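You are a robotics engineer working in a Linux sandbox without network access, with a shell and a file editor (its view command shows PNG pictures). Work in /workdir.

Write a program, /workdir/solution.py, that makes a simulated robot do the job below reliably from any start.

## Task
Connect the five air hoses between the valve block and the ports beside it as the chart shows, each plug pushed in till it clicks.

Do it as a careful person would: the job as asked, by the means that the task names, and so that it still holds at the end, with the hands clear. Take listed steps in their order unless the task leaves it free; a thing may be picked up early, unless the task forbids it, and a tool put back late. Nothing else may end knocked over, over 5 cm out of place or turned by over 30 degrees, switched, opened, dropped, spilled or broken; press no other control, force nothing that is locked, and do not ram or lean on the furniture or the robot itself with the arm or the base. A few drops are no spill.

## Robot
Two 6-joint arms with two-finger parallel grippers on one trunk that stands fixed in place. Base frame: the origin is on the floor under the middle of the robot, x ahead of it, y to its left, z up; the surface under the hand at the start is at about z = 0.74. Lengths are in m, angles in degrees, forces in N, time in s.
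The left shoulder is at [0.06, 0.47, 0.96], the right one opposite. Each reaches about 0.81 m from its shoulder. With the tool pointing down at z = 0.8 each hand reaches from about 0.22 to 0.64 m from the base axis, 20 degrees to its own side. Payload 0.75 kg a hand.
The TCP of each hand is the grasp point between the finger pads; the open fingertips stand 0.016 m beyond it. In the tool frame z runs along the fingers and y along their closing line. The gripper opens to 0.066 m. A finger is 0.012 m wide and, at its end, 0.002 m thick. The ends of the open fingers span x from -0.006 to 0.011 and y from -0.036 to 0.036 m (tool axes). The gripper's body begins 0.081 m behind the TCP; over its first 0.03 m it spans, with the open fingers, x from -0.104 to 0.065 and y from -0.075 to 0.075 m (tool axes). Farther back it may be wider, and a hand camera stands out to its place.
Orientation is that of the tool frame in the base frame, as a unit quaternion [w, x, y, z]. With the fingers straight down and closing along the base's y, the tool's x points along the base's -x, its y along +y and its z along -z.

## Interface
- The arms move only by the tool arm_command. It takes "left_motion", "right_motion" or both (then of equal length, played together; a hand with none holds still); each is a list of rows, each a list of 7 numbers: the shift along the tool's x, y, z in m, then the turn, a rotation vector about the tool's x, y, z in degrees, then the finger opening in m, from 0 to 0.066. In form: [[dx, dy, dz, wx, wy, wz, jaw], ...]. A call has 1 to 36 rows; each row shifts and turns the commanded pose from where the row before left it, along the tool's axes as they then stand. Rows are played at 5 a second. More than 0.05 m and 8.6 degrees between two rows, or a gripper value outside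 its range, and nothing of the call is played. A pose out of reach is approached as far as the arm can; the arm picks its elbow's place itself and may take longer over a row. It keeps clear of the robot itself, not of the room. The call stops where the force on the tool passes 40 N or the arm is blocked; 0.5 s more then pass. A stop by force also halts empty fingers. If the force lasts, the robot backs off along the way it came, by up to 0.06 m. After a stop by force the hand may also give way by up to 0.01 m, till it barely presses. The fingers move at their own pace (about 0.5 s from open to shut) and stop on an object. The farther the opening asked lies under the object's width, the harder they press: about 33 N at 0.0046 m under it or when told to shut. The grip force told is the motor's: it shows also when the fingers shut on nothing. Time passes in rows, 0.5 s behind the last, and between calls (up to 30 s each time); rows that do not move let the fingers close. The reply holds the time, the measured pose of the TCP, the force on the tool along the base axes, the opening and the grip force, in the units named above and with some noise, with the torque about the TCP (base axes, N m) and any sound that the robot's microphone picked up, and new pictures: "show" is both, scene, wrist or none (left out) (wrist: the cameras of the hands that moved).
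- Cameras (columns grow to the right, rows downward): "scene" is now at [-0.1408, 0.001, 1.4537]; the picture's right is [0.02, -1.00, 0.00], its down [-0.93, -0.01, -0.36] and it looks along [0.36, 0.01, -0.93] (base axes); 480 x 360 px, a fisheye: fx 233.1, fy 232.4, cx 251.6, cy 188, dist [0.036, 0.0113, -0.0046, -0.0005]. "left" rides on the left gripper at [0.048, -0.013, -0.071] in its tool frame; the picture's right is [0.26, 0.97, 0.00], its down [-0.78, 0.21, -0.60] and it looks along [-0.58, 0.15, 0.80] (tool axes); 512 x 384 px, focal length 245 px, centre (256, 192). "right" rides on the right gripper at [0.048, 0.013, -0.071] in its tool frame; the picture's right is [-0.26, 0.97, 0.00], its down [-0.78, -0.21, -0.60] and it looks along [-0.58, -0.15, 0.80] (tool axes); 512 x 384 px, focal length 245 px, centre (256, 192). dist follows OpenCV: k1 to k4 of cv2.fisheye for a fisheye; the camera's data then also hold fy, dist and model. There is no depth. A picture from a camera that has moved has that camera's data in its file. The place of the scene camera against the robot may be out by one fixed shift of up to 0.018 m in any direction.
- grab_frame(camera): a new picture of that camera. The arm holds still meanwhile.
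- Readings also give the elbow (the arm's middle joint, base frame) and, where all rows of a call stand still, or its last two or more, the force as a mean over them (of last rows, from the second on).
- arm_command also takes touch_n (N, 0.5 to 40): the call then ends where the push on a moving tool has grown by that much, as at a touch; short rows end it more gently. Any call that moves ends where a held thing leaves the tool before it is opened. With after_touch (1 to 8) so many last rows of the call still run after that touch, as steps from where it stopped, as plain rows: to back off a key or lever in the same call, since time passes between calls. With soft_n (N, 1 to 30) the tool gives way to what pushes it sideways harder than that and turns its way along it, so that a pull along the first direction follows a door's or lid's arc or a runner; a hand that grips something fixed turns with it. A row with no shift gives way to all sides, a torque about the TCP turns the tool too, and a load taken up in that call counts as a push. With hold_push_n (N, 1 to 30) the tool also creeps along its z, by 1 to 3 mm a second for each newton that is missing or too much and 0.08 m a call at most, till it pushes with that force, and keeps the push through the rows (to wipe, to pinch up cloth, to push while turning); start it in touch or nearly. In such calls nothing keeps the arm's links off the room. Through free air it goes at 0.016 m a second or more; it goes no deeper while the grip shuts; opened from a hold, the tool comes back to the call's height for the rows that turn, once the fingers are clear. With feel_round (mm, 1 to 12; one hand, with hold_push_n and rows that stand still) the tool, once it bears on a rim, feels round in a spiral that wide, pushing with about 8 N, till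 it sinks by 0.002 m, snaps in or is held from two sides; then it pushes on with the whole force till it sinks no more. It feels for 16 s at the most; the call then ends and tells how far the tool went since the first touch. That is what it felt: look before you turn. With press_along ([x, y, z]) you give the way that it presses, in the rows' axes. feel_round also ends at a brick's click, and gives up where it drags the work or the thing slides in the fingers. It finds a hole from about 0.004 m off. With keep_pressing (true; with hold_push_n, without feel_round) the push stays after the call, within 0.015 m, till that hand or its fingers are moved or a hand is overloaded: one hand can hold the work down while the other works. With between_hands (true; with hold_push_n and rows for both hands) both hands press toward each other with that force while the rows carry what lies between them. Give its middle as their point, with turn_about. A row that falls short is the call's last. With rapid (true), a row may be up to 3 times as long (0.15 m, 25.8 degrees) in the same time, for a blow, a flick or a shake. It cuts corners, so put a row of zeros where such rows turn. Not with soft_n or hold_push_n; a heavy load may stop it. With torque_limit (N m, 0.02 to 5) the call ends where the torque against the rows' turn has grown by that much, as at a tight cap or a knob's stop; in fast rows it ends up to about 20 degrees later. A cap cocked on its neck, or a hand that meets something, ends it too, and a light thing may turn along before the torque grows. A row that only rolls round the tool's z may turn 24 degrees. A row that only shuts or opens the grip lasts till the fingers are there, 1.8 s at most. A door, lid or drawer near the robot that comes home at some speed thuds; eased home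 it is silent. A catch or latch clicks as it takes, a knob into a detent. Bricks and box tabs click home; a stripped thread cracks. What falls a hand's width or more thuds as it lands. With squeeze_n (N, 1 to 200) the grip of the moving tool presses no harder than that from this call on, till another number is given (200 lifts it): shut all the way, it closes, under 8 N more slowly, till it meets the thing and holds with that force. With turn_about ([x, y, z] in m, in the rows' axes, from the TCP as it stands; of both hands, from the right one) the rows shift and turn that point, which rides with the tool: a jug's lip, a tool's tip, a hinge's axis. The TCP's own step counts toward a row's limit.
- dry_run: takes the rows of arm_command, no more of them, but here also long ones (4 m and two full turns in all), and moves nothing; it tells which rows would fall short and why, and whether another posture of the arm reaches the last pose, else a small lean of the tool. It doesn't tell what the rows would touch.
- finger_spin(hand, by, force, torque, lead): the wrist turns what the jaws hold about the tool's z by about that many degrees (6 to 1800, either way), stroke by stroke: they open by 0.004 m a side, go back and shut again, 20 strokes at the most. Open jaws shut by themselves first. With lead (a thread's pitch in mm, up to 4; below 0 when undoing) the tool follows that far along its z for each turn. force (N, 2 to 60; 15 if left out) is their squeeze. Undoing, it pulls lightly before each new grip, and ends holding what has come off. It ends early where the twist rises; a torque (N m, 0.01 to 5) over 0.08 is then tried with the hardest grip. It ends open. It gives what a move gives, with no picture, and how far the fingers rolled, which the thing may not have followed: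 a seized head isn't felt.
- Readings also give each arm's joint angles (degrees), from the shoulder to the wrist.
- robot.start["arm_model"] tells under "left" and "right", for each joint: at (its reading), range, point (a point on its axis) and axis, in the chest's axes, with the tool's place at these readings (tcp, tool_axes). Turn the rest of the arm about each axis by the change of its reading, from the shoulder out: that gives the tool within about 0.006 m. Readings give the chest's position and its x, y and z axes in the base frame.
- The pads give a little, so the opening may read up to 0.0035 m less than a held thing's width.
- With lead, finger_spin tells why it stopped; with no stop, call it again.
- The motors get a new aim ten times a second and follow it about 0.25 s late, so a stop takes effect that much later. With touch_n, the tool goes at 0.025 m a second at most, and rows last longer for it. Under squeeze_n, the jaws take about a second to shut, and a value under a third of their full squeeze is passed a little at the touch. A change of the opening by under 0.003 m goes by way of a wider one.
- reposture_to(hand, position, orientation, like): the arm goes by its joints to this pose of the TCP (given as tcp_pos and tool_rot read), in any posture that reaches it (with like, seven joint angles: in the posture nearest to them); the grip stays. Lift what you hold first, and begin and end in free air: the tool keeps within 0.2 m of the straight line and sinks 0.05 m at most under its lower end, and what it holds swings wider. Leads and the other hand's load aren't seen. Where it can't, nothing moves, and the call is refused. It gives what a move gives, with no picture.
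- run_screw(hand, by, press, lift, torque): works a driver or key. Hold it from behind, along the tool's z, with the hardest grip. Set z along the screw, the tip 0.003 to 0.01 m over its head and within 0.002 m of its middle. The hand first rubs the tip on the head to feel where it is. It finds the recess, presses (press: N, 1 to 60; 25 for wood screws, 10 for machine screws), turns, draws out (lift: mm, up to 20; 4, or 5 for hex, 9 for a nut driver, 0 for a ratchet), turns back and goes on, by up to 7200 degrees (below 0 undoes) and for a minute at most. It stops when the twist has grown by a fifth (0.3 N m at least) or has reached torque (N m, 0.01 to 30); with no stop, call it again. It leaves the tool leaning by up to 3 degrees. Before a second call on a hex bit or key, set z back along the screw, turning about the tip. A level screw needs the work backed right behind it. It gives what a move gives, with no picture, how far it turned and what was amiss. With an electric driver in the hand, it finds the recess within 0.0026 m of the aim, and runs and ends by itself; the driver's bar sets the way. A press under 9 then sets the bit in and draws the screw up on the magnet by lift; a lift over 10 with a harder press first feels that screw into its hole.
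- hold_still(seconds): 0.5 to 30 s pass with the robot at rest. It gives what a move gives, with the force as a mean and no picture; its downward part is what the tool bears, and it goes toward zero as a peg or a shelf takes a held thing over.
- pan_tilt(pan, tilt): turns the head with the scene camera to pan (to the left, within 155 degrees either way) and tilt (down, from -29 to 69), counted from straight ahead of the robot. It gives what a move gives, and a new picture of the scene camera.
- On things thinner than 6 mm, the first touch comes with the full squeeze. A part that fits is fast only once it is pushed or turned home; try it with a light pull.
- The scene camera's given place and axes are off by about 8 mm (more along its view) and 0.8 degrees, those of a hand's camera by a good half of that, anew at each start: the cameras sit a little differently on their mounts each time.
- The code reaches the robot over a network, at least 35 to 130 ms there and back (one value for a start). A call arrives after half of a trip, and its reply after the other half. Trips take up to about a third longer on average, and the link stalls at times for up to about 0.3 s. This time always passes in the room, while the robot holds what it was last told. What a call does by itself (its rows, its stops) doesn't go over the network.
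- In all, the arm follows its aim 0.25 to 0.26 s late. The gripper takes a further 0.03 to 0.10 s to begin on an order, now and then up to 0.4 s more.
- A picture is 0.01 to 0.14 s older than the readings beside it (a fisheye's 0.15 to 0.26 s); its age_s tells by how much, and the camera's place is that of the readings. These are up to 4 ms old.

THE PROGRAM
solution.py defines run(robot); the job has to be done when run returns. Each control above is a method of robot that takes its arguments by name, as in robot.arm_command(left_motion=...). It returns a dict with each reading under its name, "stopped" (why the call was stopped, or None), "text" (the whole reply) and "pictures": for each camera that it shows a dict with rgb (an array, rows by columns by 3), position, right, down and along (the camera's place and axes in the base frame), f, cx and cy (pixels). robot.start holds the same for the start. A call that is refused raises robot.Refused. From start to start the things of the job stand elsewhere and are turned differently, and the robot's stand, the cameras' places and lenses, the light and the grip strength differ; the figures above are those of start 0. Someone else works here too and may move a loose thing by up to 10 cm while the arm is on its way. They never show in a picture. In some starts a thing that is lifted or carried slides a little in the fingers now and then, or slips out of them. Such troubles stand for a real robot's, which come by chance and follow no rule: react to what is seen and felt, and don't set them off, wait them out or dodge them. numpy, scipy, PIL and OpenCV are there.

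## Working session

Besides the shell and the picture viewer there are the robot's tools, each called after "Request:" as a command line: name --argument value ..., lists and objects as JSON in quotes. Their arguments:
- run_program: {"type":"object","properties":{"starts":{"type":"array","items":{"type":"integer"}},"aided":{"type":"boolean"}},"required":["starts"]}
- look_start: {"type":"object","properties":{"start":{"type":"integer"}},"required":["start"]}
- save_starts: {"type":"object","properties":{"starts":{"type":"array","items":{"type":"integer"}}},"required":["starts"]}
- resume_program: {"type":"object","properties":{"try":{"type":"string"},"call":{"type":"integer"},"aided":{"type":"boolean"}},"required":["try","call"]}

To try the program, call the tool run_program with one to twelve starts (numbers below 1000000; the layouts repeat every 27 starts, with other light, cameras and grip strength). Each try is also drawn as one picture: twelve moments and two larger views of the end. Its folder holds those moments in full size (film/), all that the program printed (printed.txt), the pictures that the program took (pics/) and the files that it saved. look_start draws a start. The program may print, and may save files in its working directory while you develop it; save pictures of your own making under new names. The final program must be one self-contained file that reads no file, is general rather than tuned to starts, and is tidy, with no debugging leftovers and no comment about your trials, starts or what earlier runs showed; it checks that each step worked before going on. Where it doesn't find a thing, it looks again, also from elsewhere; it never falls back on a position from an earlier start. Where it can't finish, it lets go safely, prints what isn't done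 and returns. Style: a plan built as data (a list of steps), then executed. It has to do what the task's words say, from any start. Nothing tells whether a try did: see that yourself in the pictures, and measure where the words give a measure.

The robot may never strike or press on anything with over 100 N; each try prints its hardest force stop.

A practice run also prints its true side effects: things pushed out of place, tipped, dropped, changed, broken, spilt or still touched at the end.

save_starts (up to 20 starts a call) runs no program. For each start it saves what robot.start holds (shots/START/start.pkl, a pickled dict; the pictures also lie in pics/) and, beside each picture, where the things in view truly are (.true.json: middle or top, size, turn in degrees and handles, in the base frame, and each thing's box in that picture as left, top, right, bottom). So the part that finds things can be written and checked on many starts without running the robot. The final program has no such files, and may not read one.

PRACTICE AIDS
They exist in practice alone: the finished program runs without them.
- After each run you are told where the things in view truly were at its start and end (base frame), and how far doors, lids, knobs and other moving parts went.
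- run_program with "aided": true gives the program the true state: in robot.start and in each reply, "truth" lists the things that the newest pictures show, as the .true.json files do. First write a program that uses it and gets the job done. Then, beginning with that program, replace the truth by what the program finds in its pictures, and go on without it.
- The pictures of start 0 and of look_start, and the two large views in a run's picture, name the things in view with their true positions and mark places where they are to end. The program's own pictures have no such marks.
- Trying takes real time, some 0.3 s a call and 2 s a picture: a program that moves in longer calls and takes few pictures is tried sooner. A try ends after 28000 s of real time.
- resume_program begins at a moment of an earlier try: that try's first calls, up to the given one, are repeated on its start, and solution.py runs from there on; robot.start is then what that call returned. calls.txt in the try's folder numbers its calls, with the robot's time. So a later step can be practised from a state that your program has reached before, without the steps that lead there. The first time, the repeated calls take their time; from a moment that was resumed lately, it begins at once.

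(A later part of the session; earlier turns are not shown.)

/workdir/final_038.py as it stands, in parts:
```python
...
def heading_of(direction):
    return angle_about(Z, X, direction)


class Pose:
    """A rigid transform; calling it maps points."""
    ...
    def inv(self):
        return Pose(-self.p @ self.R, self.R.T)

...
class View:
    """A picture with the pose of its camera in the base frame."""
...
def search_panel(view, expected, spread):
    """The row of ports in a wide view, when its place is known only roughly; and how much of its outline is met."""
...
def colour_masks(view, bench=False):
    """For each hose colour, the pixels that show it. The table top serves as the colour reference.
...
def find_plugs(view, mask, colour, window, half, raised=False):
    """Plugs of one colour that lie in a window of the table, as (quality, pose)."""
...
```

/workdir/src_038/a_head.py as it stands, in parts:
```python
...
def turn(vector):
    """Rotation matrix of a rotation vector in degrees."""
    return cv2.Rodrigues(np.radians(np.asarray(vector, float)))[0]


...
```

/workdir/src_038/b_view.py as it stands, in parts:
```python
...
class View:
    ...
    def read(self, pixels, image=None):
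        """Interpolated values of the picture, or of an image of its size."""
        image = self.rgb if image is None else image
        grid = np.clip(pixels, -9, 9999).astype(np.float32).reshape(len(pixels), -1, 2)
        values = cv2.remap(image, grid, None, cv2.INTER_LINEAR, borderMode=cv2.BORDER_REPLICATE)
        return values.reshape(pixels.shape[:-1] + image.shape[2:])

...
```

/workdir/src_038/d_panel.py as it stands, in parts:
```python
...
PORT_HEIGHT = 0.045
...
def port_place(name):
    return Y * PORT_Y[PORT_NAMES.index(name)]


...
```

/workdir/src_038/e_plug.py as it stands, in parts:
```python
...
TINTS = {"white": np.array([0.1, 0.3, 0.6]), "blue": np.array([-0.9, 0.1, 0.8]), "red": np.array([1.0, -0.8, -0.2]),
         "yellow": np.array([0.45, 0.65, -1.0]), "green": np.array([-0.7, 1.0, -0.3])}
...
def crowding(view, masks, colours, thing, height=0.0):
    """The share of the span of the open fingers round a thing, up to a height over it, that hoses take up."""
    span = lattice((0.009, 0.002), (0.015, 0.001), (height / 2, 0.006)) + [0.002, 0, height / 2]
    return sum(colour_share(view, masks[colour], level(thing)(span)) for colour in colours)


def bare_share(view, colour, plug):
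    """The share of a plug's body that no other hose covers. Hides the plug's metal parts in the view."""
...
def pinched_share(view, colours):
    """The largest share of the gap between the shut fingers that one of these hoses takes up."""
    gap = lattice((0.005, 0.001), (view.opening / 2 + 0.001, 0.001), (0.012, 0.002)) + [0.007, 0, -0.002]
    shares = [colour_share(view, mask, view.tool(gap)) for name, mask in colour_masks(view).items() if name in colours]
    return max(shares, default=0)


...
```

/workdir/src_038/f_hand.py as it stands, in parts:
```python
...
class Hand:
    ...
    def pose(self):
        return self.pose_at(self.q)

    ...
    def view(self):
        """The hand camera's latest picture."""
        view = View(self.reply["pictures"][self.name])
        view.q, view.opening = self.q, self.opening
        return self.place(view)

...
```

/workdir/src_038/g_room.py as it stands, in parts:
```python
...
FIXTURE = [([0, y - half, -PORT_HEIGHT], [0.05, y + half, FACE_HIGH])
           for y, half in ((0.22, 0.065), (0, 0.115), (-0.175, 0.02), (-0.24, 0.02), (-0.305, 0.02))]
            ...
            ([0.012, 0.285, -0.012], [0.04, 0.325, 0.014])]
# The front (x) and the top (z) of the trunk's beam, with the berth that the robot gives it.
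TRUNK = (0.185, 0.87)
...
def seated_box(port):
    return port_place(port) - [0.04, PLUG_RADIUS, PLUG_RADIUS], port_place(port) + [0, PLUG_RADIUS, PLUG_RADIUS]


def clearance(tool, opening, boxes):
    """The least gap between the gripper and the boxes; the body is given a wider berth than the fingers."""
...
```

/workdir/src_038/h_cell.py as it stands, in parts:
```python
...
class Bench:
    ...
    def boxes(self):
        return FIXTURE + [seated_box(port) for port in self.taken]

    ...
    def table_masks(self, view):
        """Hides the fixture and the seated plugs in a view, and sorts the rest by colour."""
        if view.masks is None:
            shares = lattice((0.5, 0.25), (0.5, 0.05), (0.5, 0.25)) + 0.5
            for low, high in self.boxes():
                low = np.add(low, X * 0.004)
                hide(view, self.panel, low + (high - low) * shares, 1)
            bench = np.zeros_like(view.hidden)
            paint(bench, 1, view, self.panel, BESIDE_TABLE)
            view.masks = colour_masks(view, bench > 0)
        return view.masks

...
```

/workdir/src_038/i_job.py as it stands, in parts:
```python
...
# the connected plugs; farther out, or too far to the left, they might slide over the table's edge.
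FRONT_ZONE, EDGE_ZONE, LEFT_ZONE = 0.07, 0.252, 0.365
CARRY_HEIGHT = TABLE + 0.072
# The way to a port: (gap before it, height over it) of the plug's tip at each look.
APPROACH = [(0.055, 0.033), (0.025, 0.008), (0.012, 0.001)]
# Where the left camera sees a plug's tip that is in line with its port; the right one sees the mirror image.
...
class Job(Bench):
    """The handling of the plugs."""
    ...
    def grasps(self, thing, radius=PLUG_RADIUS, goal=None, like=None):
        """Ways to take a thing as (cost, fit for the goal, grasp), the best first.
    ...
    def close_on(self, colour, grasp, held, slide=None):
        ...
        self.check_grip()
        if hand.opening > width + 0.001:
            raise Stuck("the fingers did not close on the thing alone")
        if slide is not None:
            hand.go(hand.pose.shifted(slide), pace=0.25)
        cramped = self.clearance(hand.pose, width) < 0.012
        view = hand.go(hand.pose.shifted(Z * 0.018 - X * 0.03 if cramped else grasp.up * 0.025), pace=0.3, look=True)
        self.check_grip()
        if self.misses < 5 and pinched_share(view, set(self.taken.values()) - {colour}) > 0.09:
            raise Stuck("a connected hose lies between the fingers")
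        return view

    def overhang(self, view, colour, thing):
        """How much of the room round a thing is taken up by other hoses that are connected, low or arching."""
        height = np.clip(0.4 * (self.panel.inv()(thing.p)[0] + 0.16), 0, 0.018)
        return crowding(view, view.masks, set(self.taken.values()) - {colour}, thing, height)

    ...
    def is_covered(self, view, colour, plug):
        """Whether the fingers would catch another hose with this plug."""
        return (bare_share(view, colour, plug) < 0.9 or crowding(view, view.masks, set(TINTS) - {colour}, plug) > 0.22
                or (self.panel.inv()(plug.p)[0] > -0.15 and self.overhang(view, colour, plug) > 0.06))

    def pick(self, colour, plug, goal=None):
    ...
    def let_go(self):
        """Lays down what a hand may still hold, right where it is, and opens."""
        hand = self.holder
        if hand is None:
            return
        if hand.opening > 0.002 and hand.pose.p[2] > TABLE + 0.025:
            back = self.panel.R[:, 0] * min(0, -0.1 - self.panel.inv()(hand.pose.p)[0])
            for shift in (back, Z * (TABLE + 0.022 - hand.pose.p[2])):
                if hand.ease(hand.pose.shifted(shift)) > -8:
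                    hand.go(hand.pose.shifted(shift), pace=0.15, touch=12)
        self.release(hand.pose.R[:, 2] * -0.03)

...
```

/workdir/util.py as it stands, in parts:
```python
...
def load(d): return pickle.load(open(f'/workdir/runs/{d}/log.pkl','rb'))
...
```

View /workdir/v/a.png

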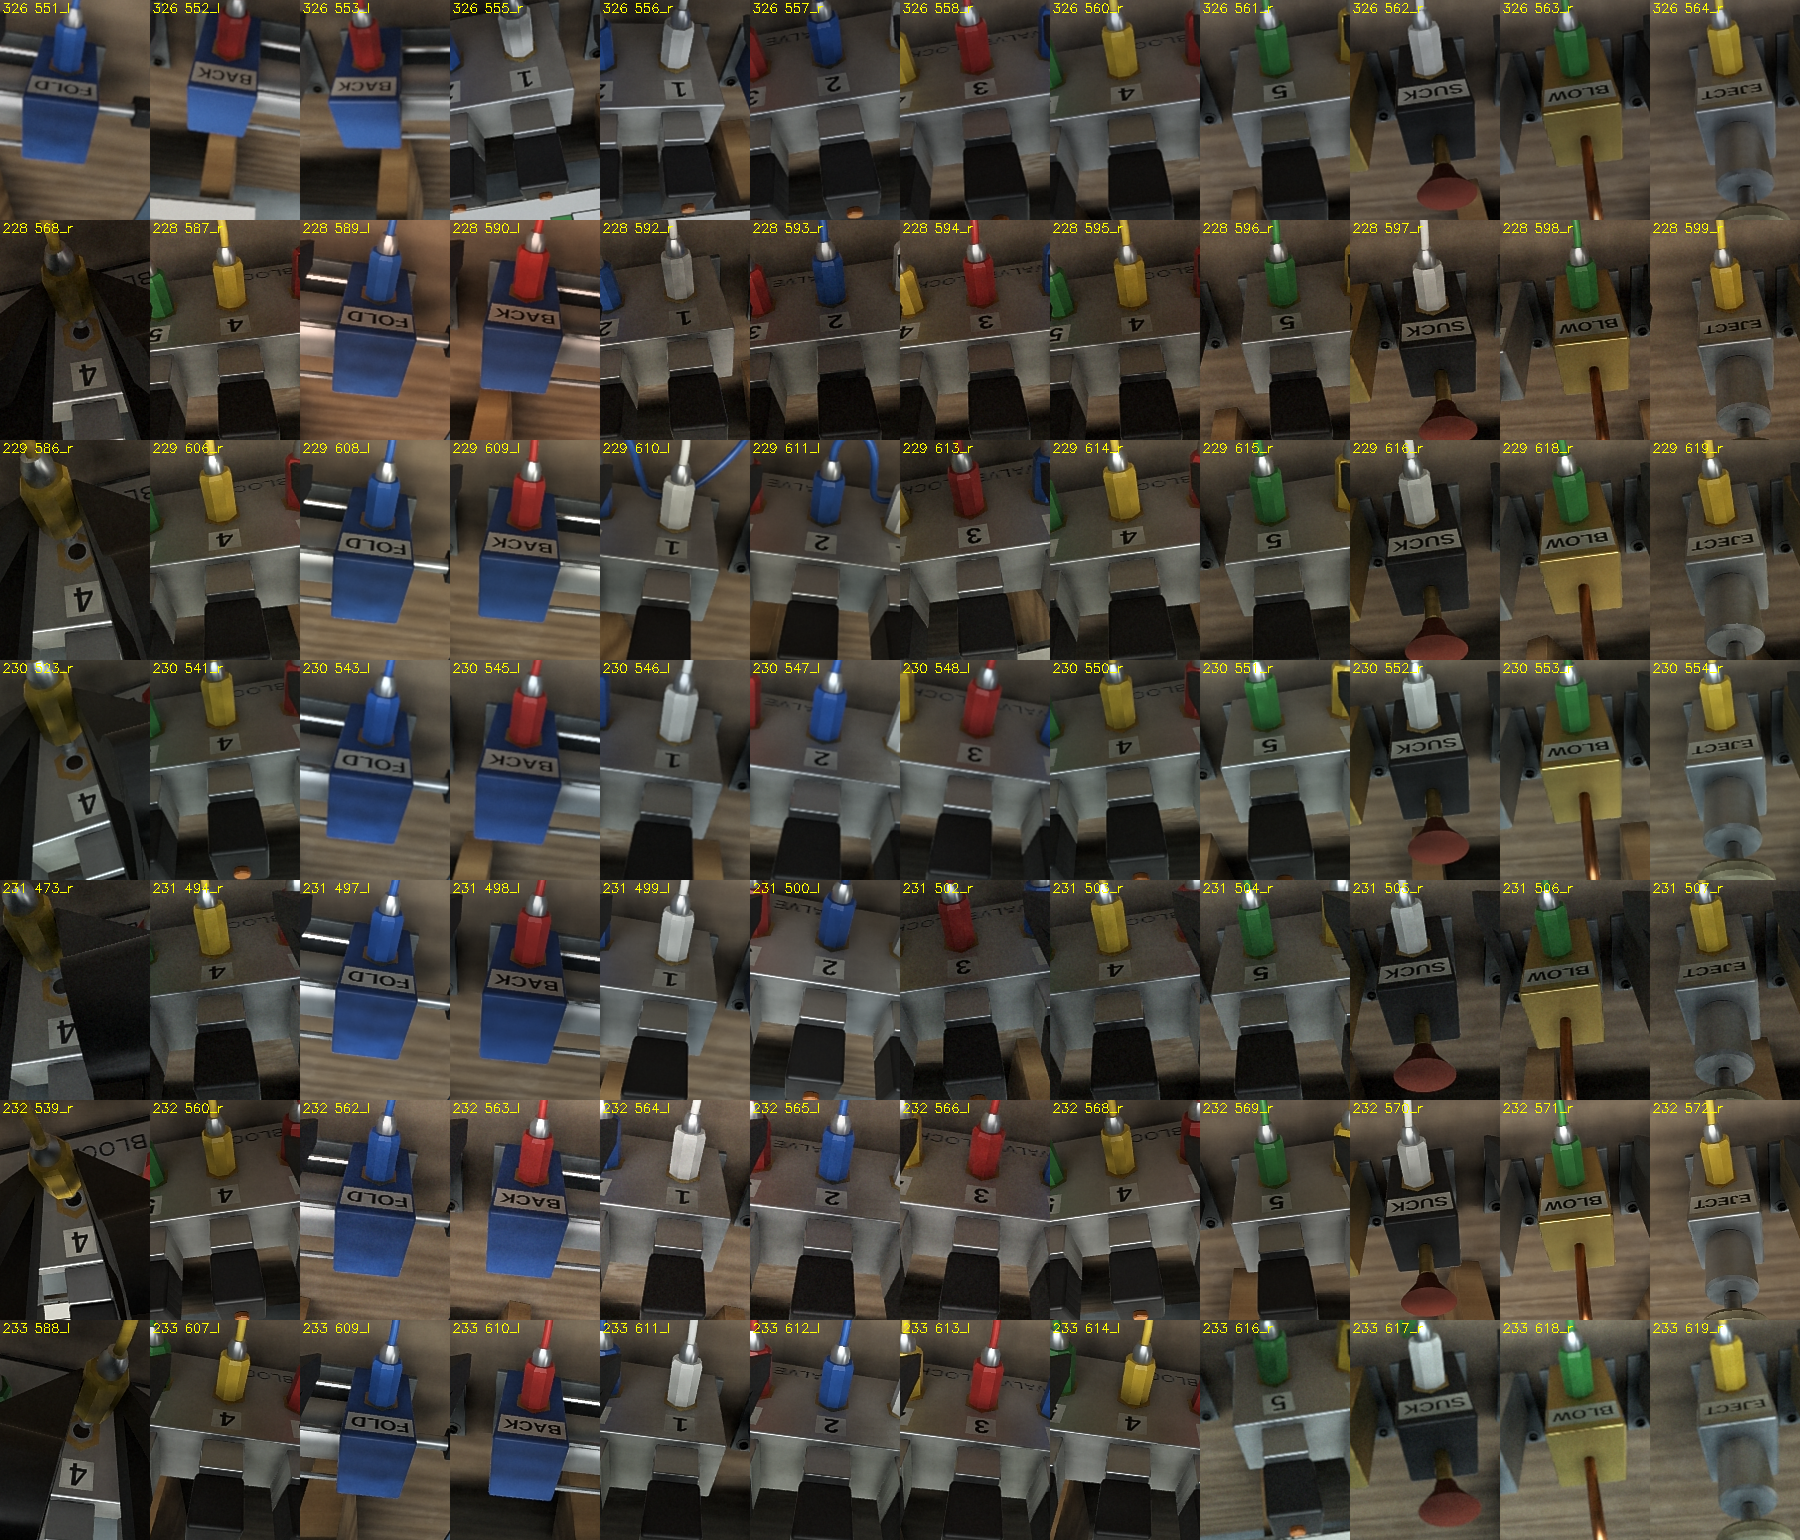

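```bash
cd /workdir && cat > t_227.py <<'E'
import json,cv2,numpy as np,importlib.util
sp=importlib.util.spec_from_file_location('S','final_038.py'); S=importlib.util.module_from_spec(sp); sp.loader.exec_module(S)
for n,cols in ((641,['yellow']),(642,['yellow']),(715,['yellow','green'])):
    f=f'runs/038_start227/pics/{n}_right'
    p=json.load(open(f+'.json')); p['rgb']=cv2.imread(f+'.png')[...,::-1]
    v=S.View(p)
    panel,met=max((S.search_panel(v,S.Pose([x,0,.785]),[0.04, 0.12, 0.012, 4, 4, 5]) for x in (.48,.51,.56,.6)),key=lambda t:t[1])
    print(n,panel.p,met)
    M=S.colour_masks(v)
    for c in cols:
        for q,pl in S.find_plugs(v,M[c],c,panel*S.Pose([-.135,-.27,.008-.045]),(.195,.21)):
            e=panel.inv()*pl; print(c,round(q,2),e.p.round(3),round(S.heading_of(e.R[:,0])))
E
python t_227.py; ls shots | wc -l; python - <<'E'
import json,glob,numpy as np
for s in sorted(glob.glob('/workdir/shots/*'),key=lambda s:int(s.split('/')[-1]))[:27]:
    T={}
    for f in glob.glob(s+'/pics/*.true.json')+glob.glob(s+'/*.true.json'):
        d=json.load(open(f)); d=d if isinstance(d,list) else d.get('things',d)
        for t in d: T[t['name']]=t
    if s.endswith('/0'): print(list(T)); print([t for n,t in T.items() if 'pack' in n or 'valve block' in n])
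    print(s.split('/')[-1],[(n[:10],t.get('centre'),t.get('yaw')) for n,t in T.items() if ('pack' in n and ('red' in n or 'green' in n)) or n=='valve block'])
E
```

```text
27
['blue air hose', 'blue hose plug', 'white air hose', 'white hose plug', 'red air hose', 'red hose plug', 'green air hose', 'green hose plug', 'yellow air hose', 'yellow hose plug']
[]
0 []
1 []
2 []
3 []
4 []
5 []
6 []
7 []
8 []
9 []
10 []
11 []
12 []
13 []
14 []
15 []
16 []
17 []
18 []
19 []
20 []
21 []
22 []
23 []
24 []
25 []
26 []Traceback (most recent call last):
  File "/workdir/t_227.py", line 7, in <module>
    panel,met=max((S.search_panel(v,S.Pose([x,0,.785]),[0.04, 0.12, 0.012, 4, 4, 5]) for x in (.48,.51,.56,.6)),key=lambda t:t[1])
              ~~~^^^^^^^^^^^^^^^^^^^^^^^^^^^^^^^^^^^^^^^^^^^^^^^^^^^^^^^^^^^^^^^^^^^^^^^^^^^^^^^^^^^^^^^^^^^^^^^^^^^^^^^^^^^^^^^^^
  File "/workdir/t_227.py", line 7, in <genexpr>
    panel,met=max((S.search_panel(v,S.Pose([x,0,.785]),[0.04, 0.12, 0.012, 4, 4, 5]) for x in (.48,.51,.56,.6)),key=lambda t:t[1])
                   ~~~~~~~~~~~~~~^^^^^^^^^^^^^^^^^^^^^^^^^^^^^^^^^^^^^^^^^^^^^^^^^^^
  File "/workdir/final_038.py", line 383, in search_panel
    ports, pivot = np.outer(PORT_Y, Y), Pose(view.tool.p)
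                                             ^^^^^^^^^
AttributeError: 'View' object has no attribute 'tool'
```

```bash
cd /workdir && sed -i 's/    v=S.View(p)/    v=S.View(p); v.tool=v.pose/' t_227.py && python t_227.py; ls shots/0 shots/0/pics; python - <<'E'
import cv2,numpy as np,glob
ims=[]
for s in (0,1,2,3,4,5,6,7,8,9,10,11):
    im=cv2.imread(glob.glob(f'/workdir/shots/{s}/pics/*scene.png')[0])[30:230,250:480]; im=cv2.resize(im,None,fx=1.3,fy=1.3); cv2.putText(im,str(s),(3,14),0,.5,(0,255,255),1); ims.append(im)
cv2.imwrite('/workdir/v/a.png',np.vstack([np.hstack(ims[:6]),np.hstack(ims[6:])]))
E
```

```text
641 [0.66341324 0.15681613 0.80400736] 0.14970760235652303
642 [ 0.50853325 -0.07115927  0.76862262] 0.211796543240891
yellow 0.57 [-0.075 -0.227 -0.037] -88
715 [ 0.52096432 -0.0710968   0.76791623] 0.22174739829359025
yellow 0.8 [-0.204 -0.387 -0.038] -91
green 0.78 [-0.194 -0.451 -0.037] -65
shots/0:
pics
start.pkl

shots/0/pics:
000_left.json
000_left.png
000_left.true.json
000_right.json
000_right.png
000_right.true.json
000_scene.json
000_scene.png
000_scene.true.json
```

View /workdir/v/a.png

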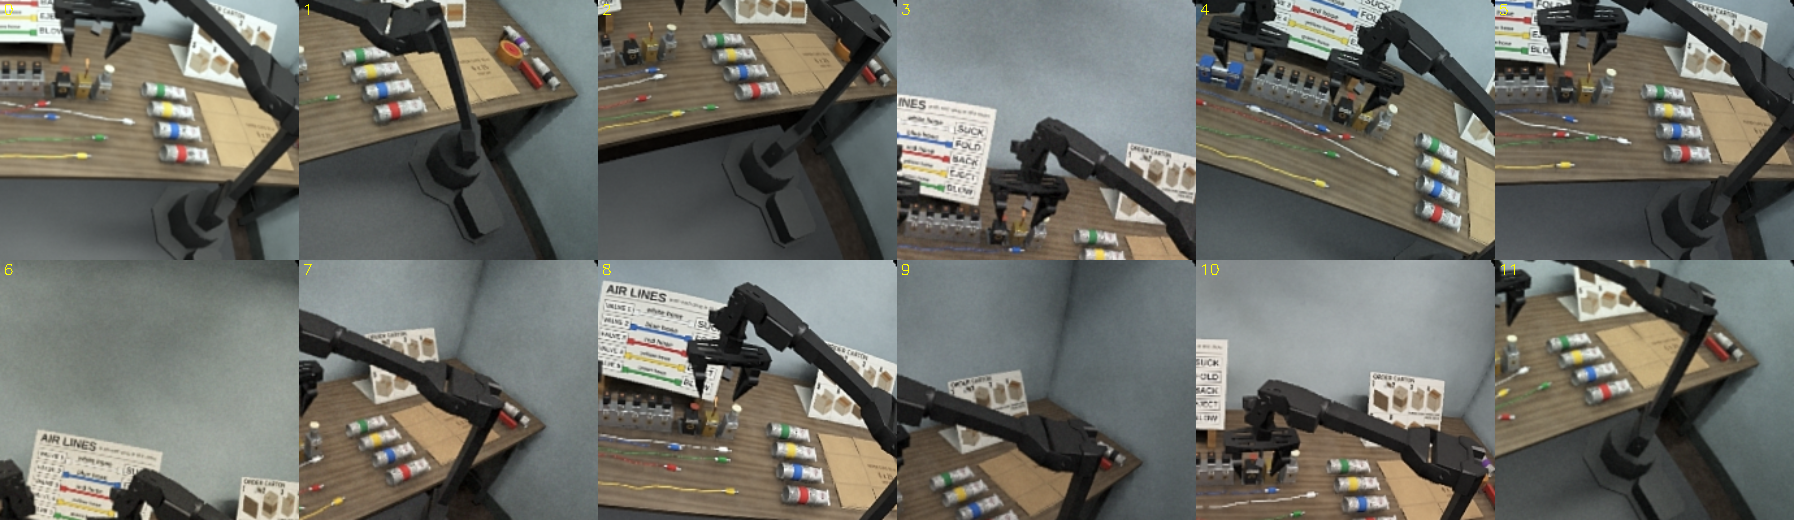

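```bash
cd /workdir && python - <<'E'
import json,glob,numpy as np
R=[]
for s in sorted(glob.glob('/workdir/shots/*'),key=lambda s:int(s.split('/')[-1]))[:27]:
    P=set()
    for f in glob.glob(s+'/pics/*.true.json'):
        d=json.load(open(f)); d=d if isinstance(d,list) else d.get('things',d)
        P|={tuple(t['centre']) for t in d if 'plug' in t['name']}
    if P: R.append((s.split('/')[-1],min(P,key=lambda p:p[1])[:2]))
print(sorted(R,key=lambda r:r[1][1])[:8])
E
grep -h "calibrate -> left" runs/033_*/out.txt | cut -c1-70 | head -12
python - <<'E'
import re
p='/workdir/src/i_job.py'; s=open(p).read()
def rep(a,b):
    global s
    assert s.count(a)==1,a
    s=s.replace(a,b)
rep('''        if self.misses < 5 and pinched_share(view, set(self.taken.values()) - {colour}) > 0.09:
''','''        others = set(self.taken.values()) - {colour}
        if others and (hand.popped or (self.misses < 5 and pinched_share(view, others) > 0.09)):
''')
rep('''        return (bare_share(view, colour, plug) < 0.9 or crowding(view, view.masks, set(TINTS) - {colour}, plug) > 0.22
                or (self.panel.inv()(plug.p)[0] > -0.15 and self.overhang(view, colour, plug) > 0.06))
''','''        x, y, _ = self.panel.inv()(plug.p)
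        return (bare_share(view, colour, plug) < 0.9 or crowding(view, view.masks, set(TINTS) - {colour}, plug) > 0.22
                or (x > -0.15 and self.overhang(view, colour, plug) > 0.06)
                or (x > -0.085 and any(abs(port_place(port)[1] - y) < 0.018 for port in self.taken)))
''')
rep('''        """Lays down what a hand may still hold, right where it is, and opens."""
''','''        """Lays down what a hand may still hold, on the nearest part of the open table, and opens."""
''')
rep('''            back = self.panel.R[:, 0] * min(0, -0.1 - self.panel.inv()(hand.pose.p)[0])
''','''            back = self.panel(np.clip(self.panel.inv()(hand.pose.p), *OPEN_TABLE)) - hand.pose.p
''')
rep('''FRONT_ZONE, EDGE_ZONE, LEFT_ZONE = 0.07, 0.252, 0.365
''','''FRONT_ZONE, EDGE_ZONE, LEFT_ZONE = 0.07, 0.252, 0.365
# The box within which a hand may let go after trouble.
OPEN_TABLE = ([-0.24, -0.38, -1], [-0.1, 0.33, 1])
''')
open(p,'w').write(s)
p='/workdir/src/g_room.py'; s=open(p).read()
rep('''# The front (x) and the top (z)''','''# The packs that lie to the right of the blocks, with a berth for a plug's nose.
PACKS = ([-0.23, -0.63, -PORT_HEIGHT], [0.085, -0.462, 0.006])
# The front (x) and the top (z)''')
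open(p,'w').write(s)
p='/workdir/src/h_cell.py'; s=open(p).read()
rep('''return FIXTURE + [seated_box(port) for port in self.taken]''','''return FIXTURE + [PACKS] + [seated_box(port) for port in self.taken]''')
rep('''"""Hides the fixture and the seated plugs in a view,''','''"""Hides the fixture, the packs and the seated plugs in a view,''')
open(p,'w').write(s)
E
cat src/*.py > cand.py; python - <<'E'
import sys,pickle,numpy as np,glob,json,cv2
sys.path.insert(0,'/workdir')
import cand as S, final_038 as O
class R: 
    start=pickle.load(open('/workdir/shots/0/start.pkl','rb')); Refused=RuntimeError
for M in (O,S):
    j=M.Job(R); j.panel=M.Pose([.51,-.02,.785])
    for x,y,h in ((-.194,-.451,-65),(-.15,-.44,-90),(-.15,-.43,-90),(-.15,-.42,-90),(-.1,-.40,-90),(-.15,-.40,-20),(-.15,-.36,0)):
        pl=j.panel*M.Pose([x,y,.008-.045],M.turn(M.Z*h))
        o=j.grasps(pl,goal=('BLOW',-1))
        print(M.__name__,x,y,h,[(round(c,1),f,g.flip,g.pitch,int(g.lean),round(j.clearance(g.open,g.jaw)*1000)) for c,f,g in o[:1]])
f='/workdir/runs/038_start227/pics/715_right'
p=json.load(open(f+'.json')); p['rgb']=cv2.imread(f+'.png')[...,::-1]
v=S.View(p); v.tool=v.pose
j.panel,_=max((S.search_panel(v,S.Pose([x,0,.785]),[0.04, 0.12, 0.012, 4, 4, 5]) for x in (.48,.51,.56,.6)),key=lambda t:t[1])
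M=j.table_masks(v)
print([(q,(j.panel.inv()*p).p) for q,p in S.find_plugs(v,M['green'],'green',j.panel*S.Pose([-.135,-.27,.008-.045]),(.195,.21))])
im=cv2.imread(f+'.png'); im[v.hidden>0,2]=200; cv2.imwrite('/workdir/v/a.png',cv2.resize(im[::-1,::-1],None,fx=1.6,fy=1.6))
E
```

```text
[('2', (0.329, -0.475)), ('11', (0.41, -0.441)), ('24', (0.532, -0.436)), ('12', (0.426, -0.435)), ('7', (0.493, -0.42)), ('20', (0.391, -0.409)), ('5', (0.359, -0.408)), ('13', (0.372, -0.404))]
  26  calibrate -> left n6 panel [ 0.5008 -0.0172  0.7817] 0.5 f245.5 
  25  calibrate -> left n6 panel [0.5021 0.0872 0.7826] 1.1 f243.4 mou
  25  calibrate -> left n4 panel [ 0.5622 -0.1195  0.782 ] 0.3 f245.1 
  26  calibrate -> left n6 panel [ 0.5059 -0.0214  0.7821] -0.6 f245.1
  26  calibrate -> left n6 panel [ 0.5099 -0.077   0.7825] -0.1 f244.4
  26  calibrate -> left n6 panel [ 0.513  -0.0179  0.7819] 0.1 f244.1 
  26  calibrate -> left n6 panel [ 0.502  -0.0222  0.7818] -0.1 f245.0
  26  calibrate -> left n6 panel [ 0.5097 -0.1201  0.7819] 0.2 f244.2 
  26  calibrate -> left n6 panel [ 0.5066 -0.0731  0.7818] -0.2 f244.3
  26  calibrate -> left n5 panel [ 0.5077 -0.118   0.7819] 0.0 f244.4 
  26  calibrate -> left n6 panel [ 0.5059 -0.0152  0.7819] 0.6 f244.4 
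  26  calibrate -> left n6 panel [ 0.5117 -0.0171  0.7816] 0.3 f244.5 
final_038 -0.194 -0.451 -65 [(np.float64(0.0), True, 0, 22, 0, 152)]
final_038 -0.15 -0.44 -90 [(np.float64(0.0), True, 0, 22, 0, 86)]
final_038 -0.15 -0.43 -90 [(np.float64(0.0), True, 0, 22, 0, 81)]
final_038 -0.15 -0.42 -90 [(np.float64(0.0), True, 0, 22, 0, 77)]
final_038 -0.1 -0.4 -90 [(np.float64(0.0), True, 0, 22, 0, 25)]
final_038 -0.15 -0.4 -20 [(np.float64(0.4), True, 0, 22, 0, 115)]
final_038 -0.15 -0.36 0 [(np.float64(0.5), True, 0, 22, -8, 89)]
cand -0.194 -0.451 -65 [(np.float64(4.5), True, 0, 22, -32, -1)]
cand -0.15 -0.44 -90 [(np.float64(0.0), True, 0, 22, 0, 14)]
cand -0.15 -0.43 -90 [(np.float64(0.0), True, 0, 22, 0, 24)]
cand -0.15 -0.42 -90 [(np.float64(0.0), True, 0, 22, 0, 34)]
cand -0.1 -0.4 -90 [(np.float64(0.0), True, 0, 22, 0, 25)]
cand -0.15 -0.4 -20 [(np.float64(0.4), True, 0, 22, 0, 25)]
cand -0.15 -0.36 0 [(np.float64(0.5), True, 0, 22, -8, 52)]
[(0.8345584452728534, array([-0.19237941, -0.45443772, -0.03693643]))]
```

View /workdir/v/a.png

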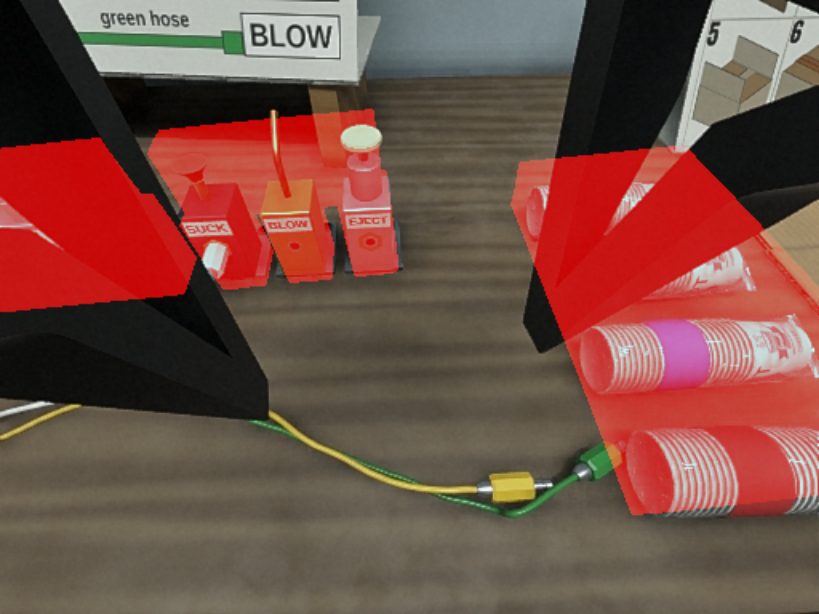

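```bash
cd /workdir && cat src/*.py > solution.py && python -m py_compile solution.py && awk 'length>120' solution.py | wc -l && cp solution.py final_039.py && rm -rf src_039 && cp -r src src_039 && diff final_038.py final_039.py
```

```text
0
949a950,951
> # The packs that lie to the right of the blocks, with a berth for a plug's nose.
> PACKS = ([-0.23, -0.63, -PORT_HEIGHT], [0.085, -0.462, 0.006])
1060c1062
<         return FIXTURE + [seated_box(port) for port in self.taken]
---
>         return FIXTURE + [PACKS] + [seated_box(port) for port in self.taken]
1174c1176
<         """Hides the fixture and the seated plugs in a view, and sorts the rest by colour."""
---
>         """Hides the fixture, the packs and the seated plugs in a view, and sorts the rest by colour."""
1294a1297,1298
> # The box within which a hand may let go after trouble.
> OPEN_TABLE = ([-0.24, -0.38, -1], [-0.1, 0.33, 1])
1420c1424,1425
<         if self.misses < 5 and pinched_share(view, set(self.taken.values()) - {colour}) > 0.09:
---
>         others = set(self.taken.values()) - {colour}
>         if others and (hand.popped or (self.misses < 5 and pinched_share(view, others) > 0.09)):
1450a1456
>         x, y, _ = self.panel.inv()(plug.p)
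1452c1458,1459
<                 or (self.panel.inv()(plug.p)[0] > -0.15 and self.overhang(view, colour, plug) > 0.06))
---
>                 or (x > -0.15 and self.overhang(view, colour, plug) > 0.06)
>                 or (x > -0.085 and any(abs(port_place(port)[1] - y) < 0.018 for port in self.taken)))
1760c1767
<         """Lays down what a hand may still hold, right where it is, and opens."""
---
>         """Lays down what a hand may still hold, on the nearest part of the open table, and opens."""
1765c1772
<             back = self.panel.R[:, 0] * min(0, -0.1 - self.panel.inv()(hand.pose.p)[0])
---
>             back = self.panel(np.clip(self.panel.inv()(hand.pose.p), *OPEN_TABLE)) - hand.pose.p
```

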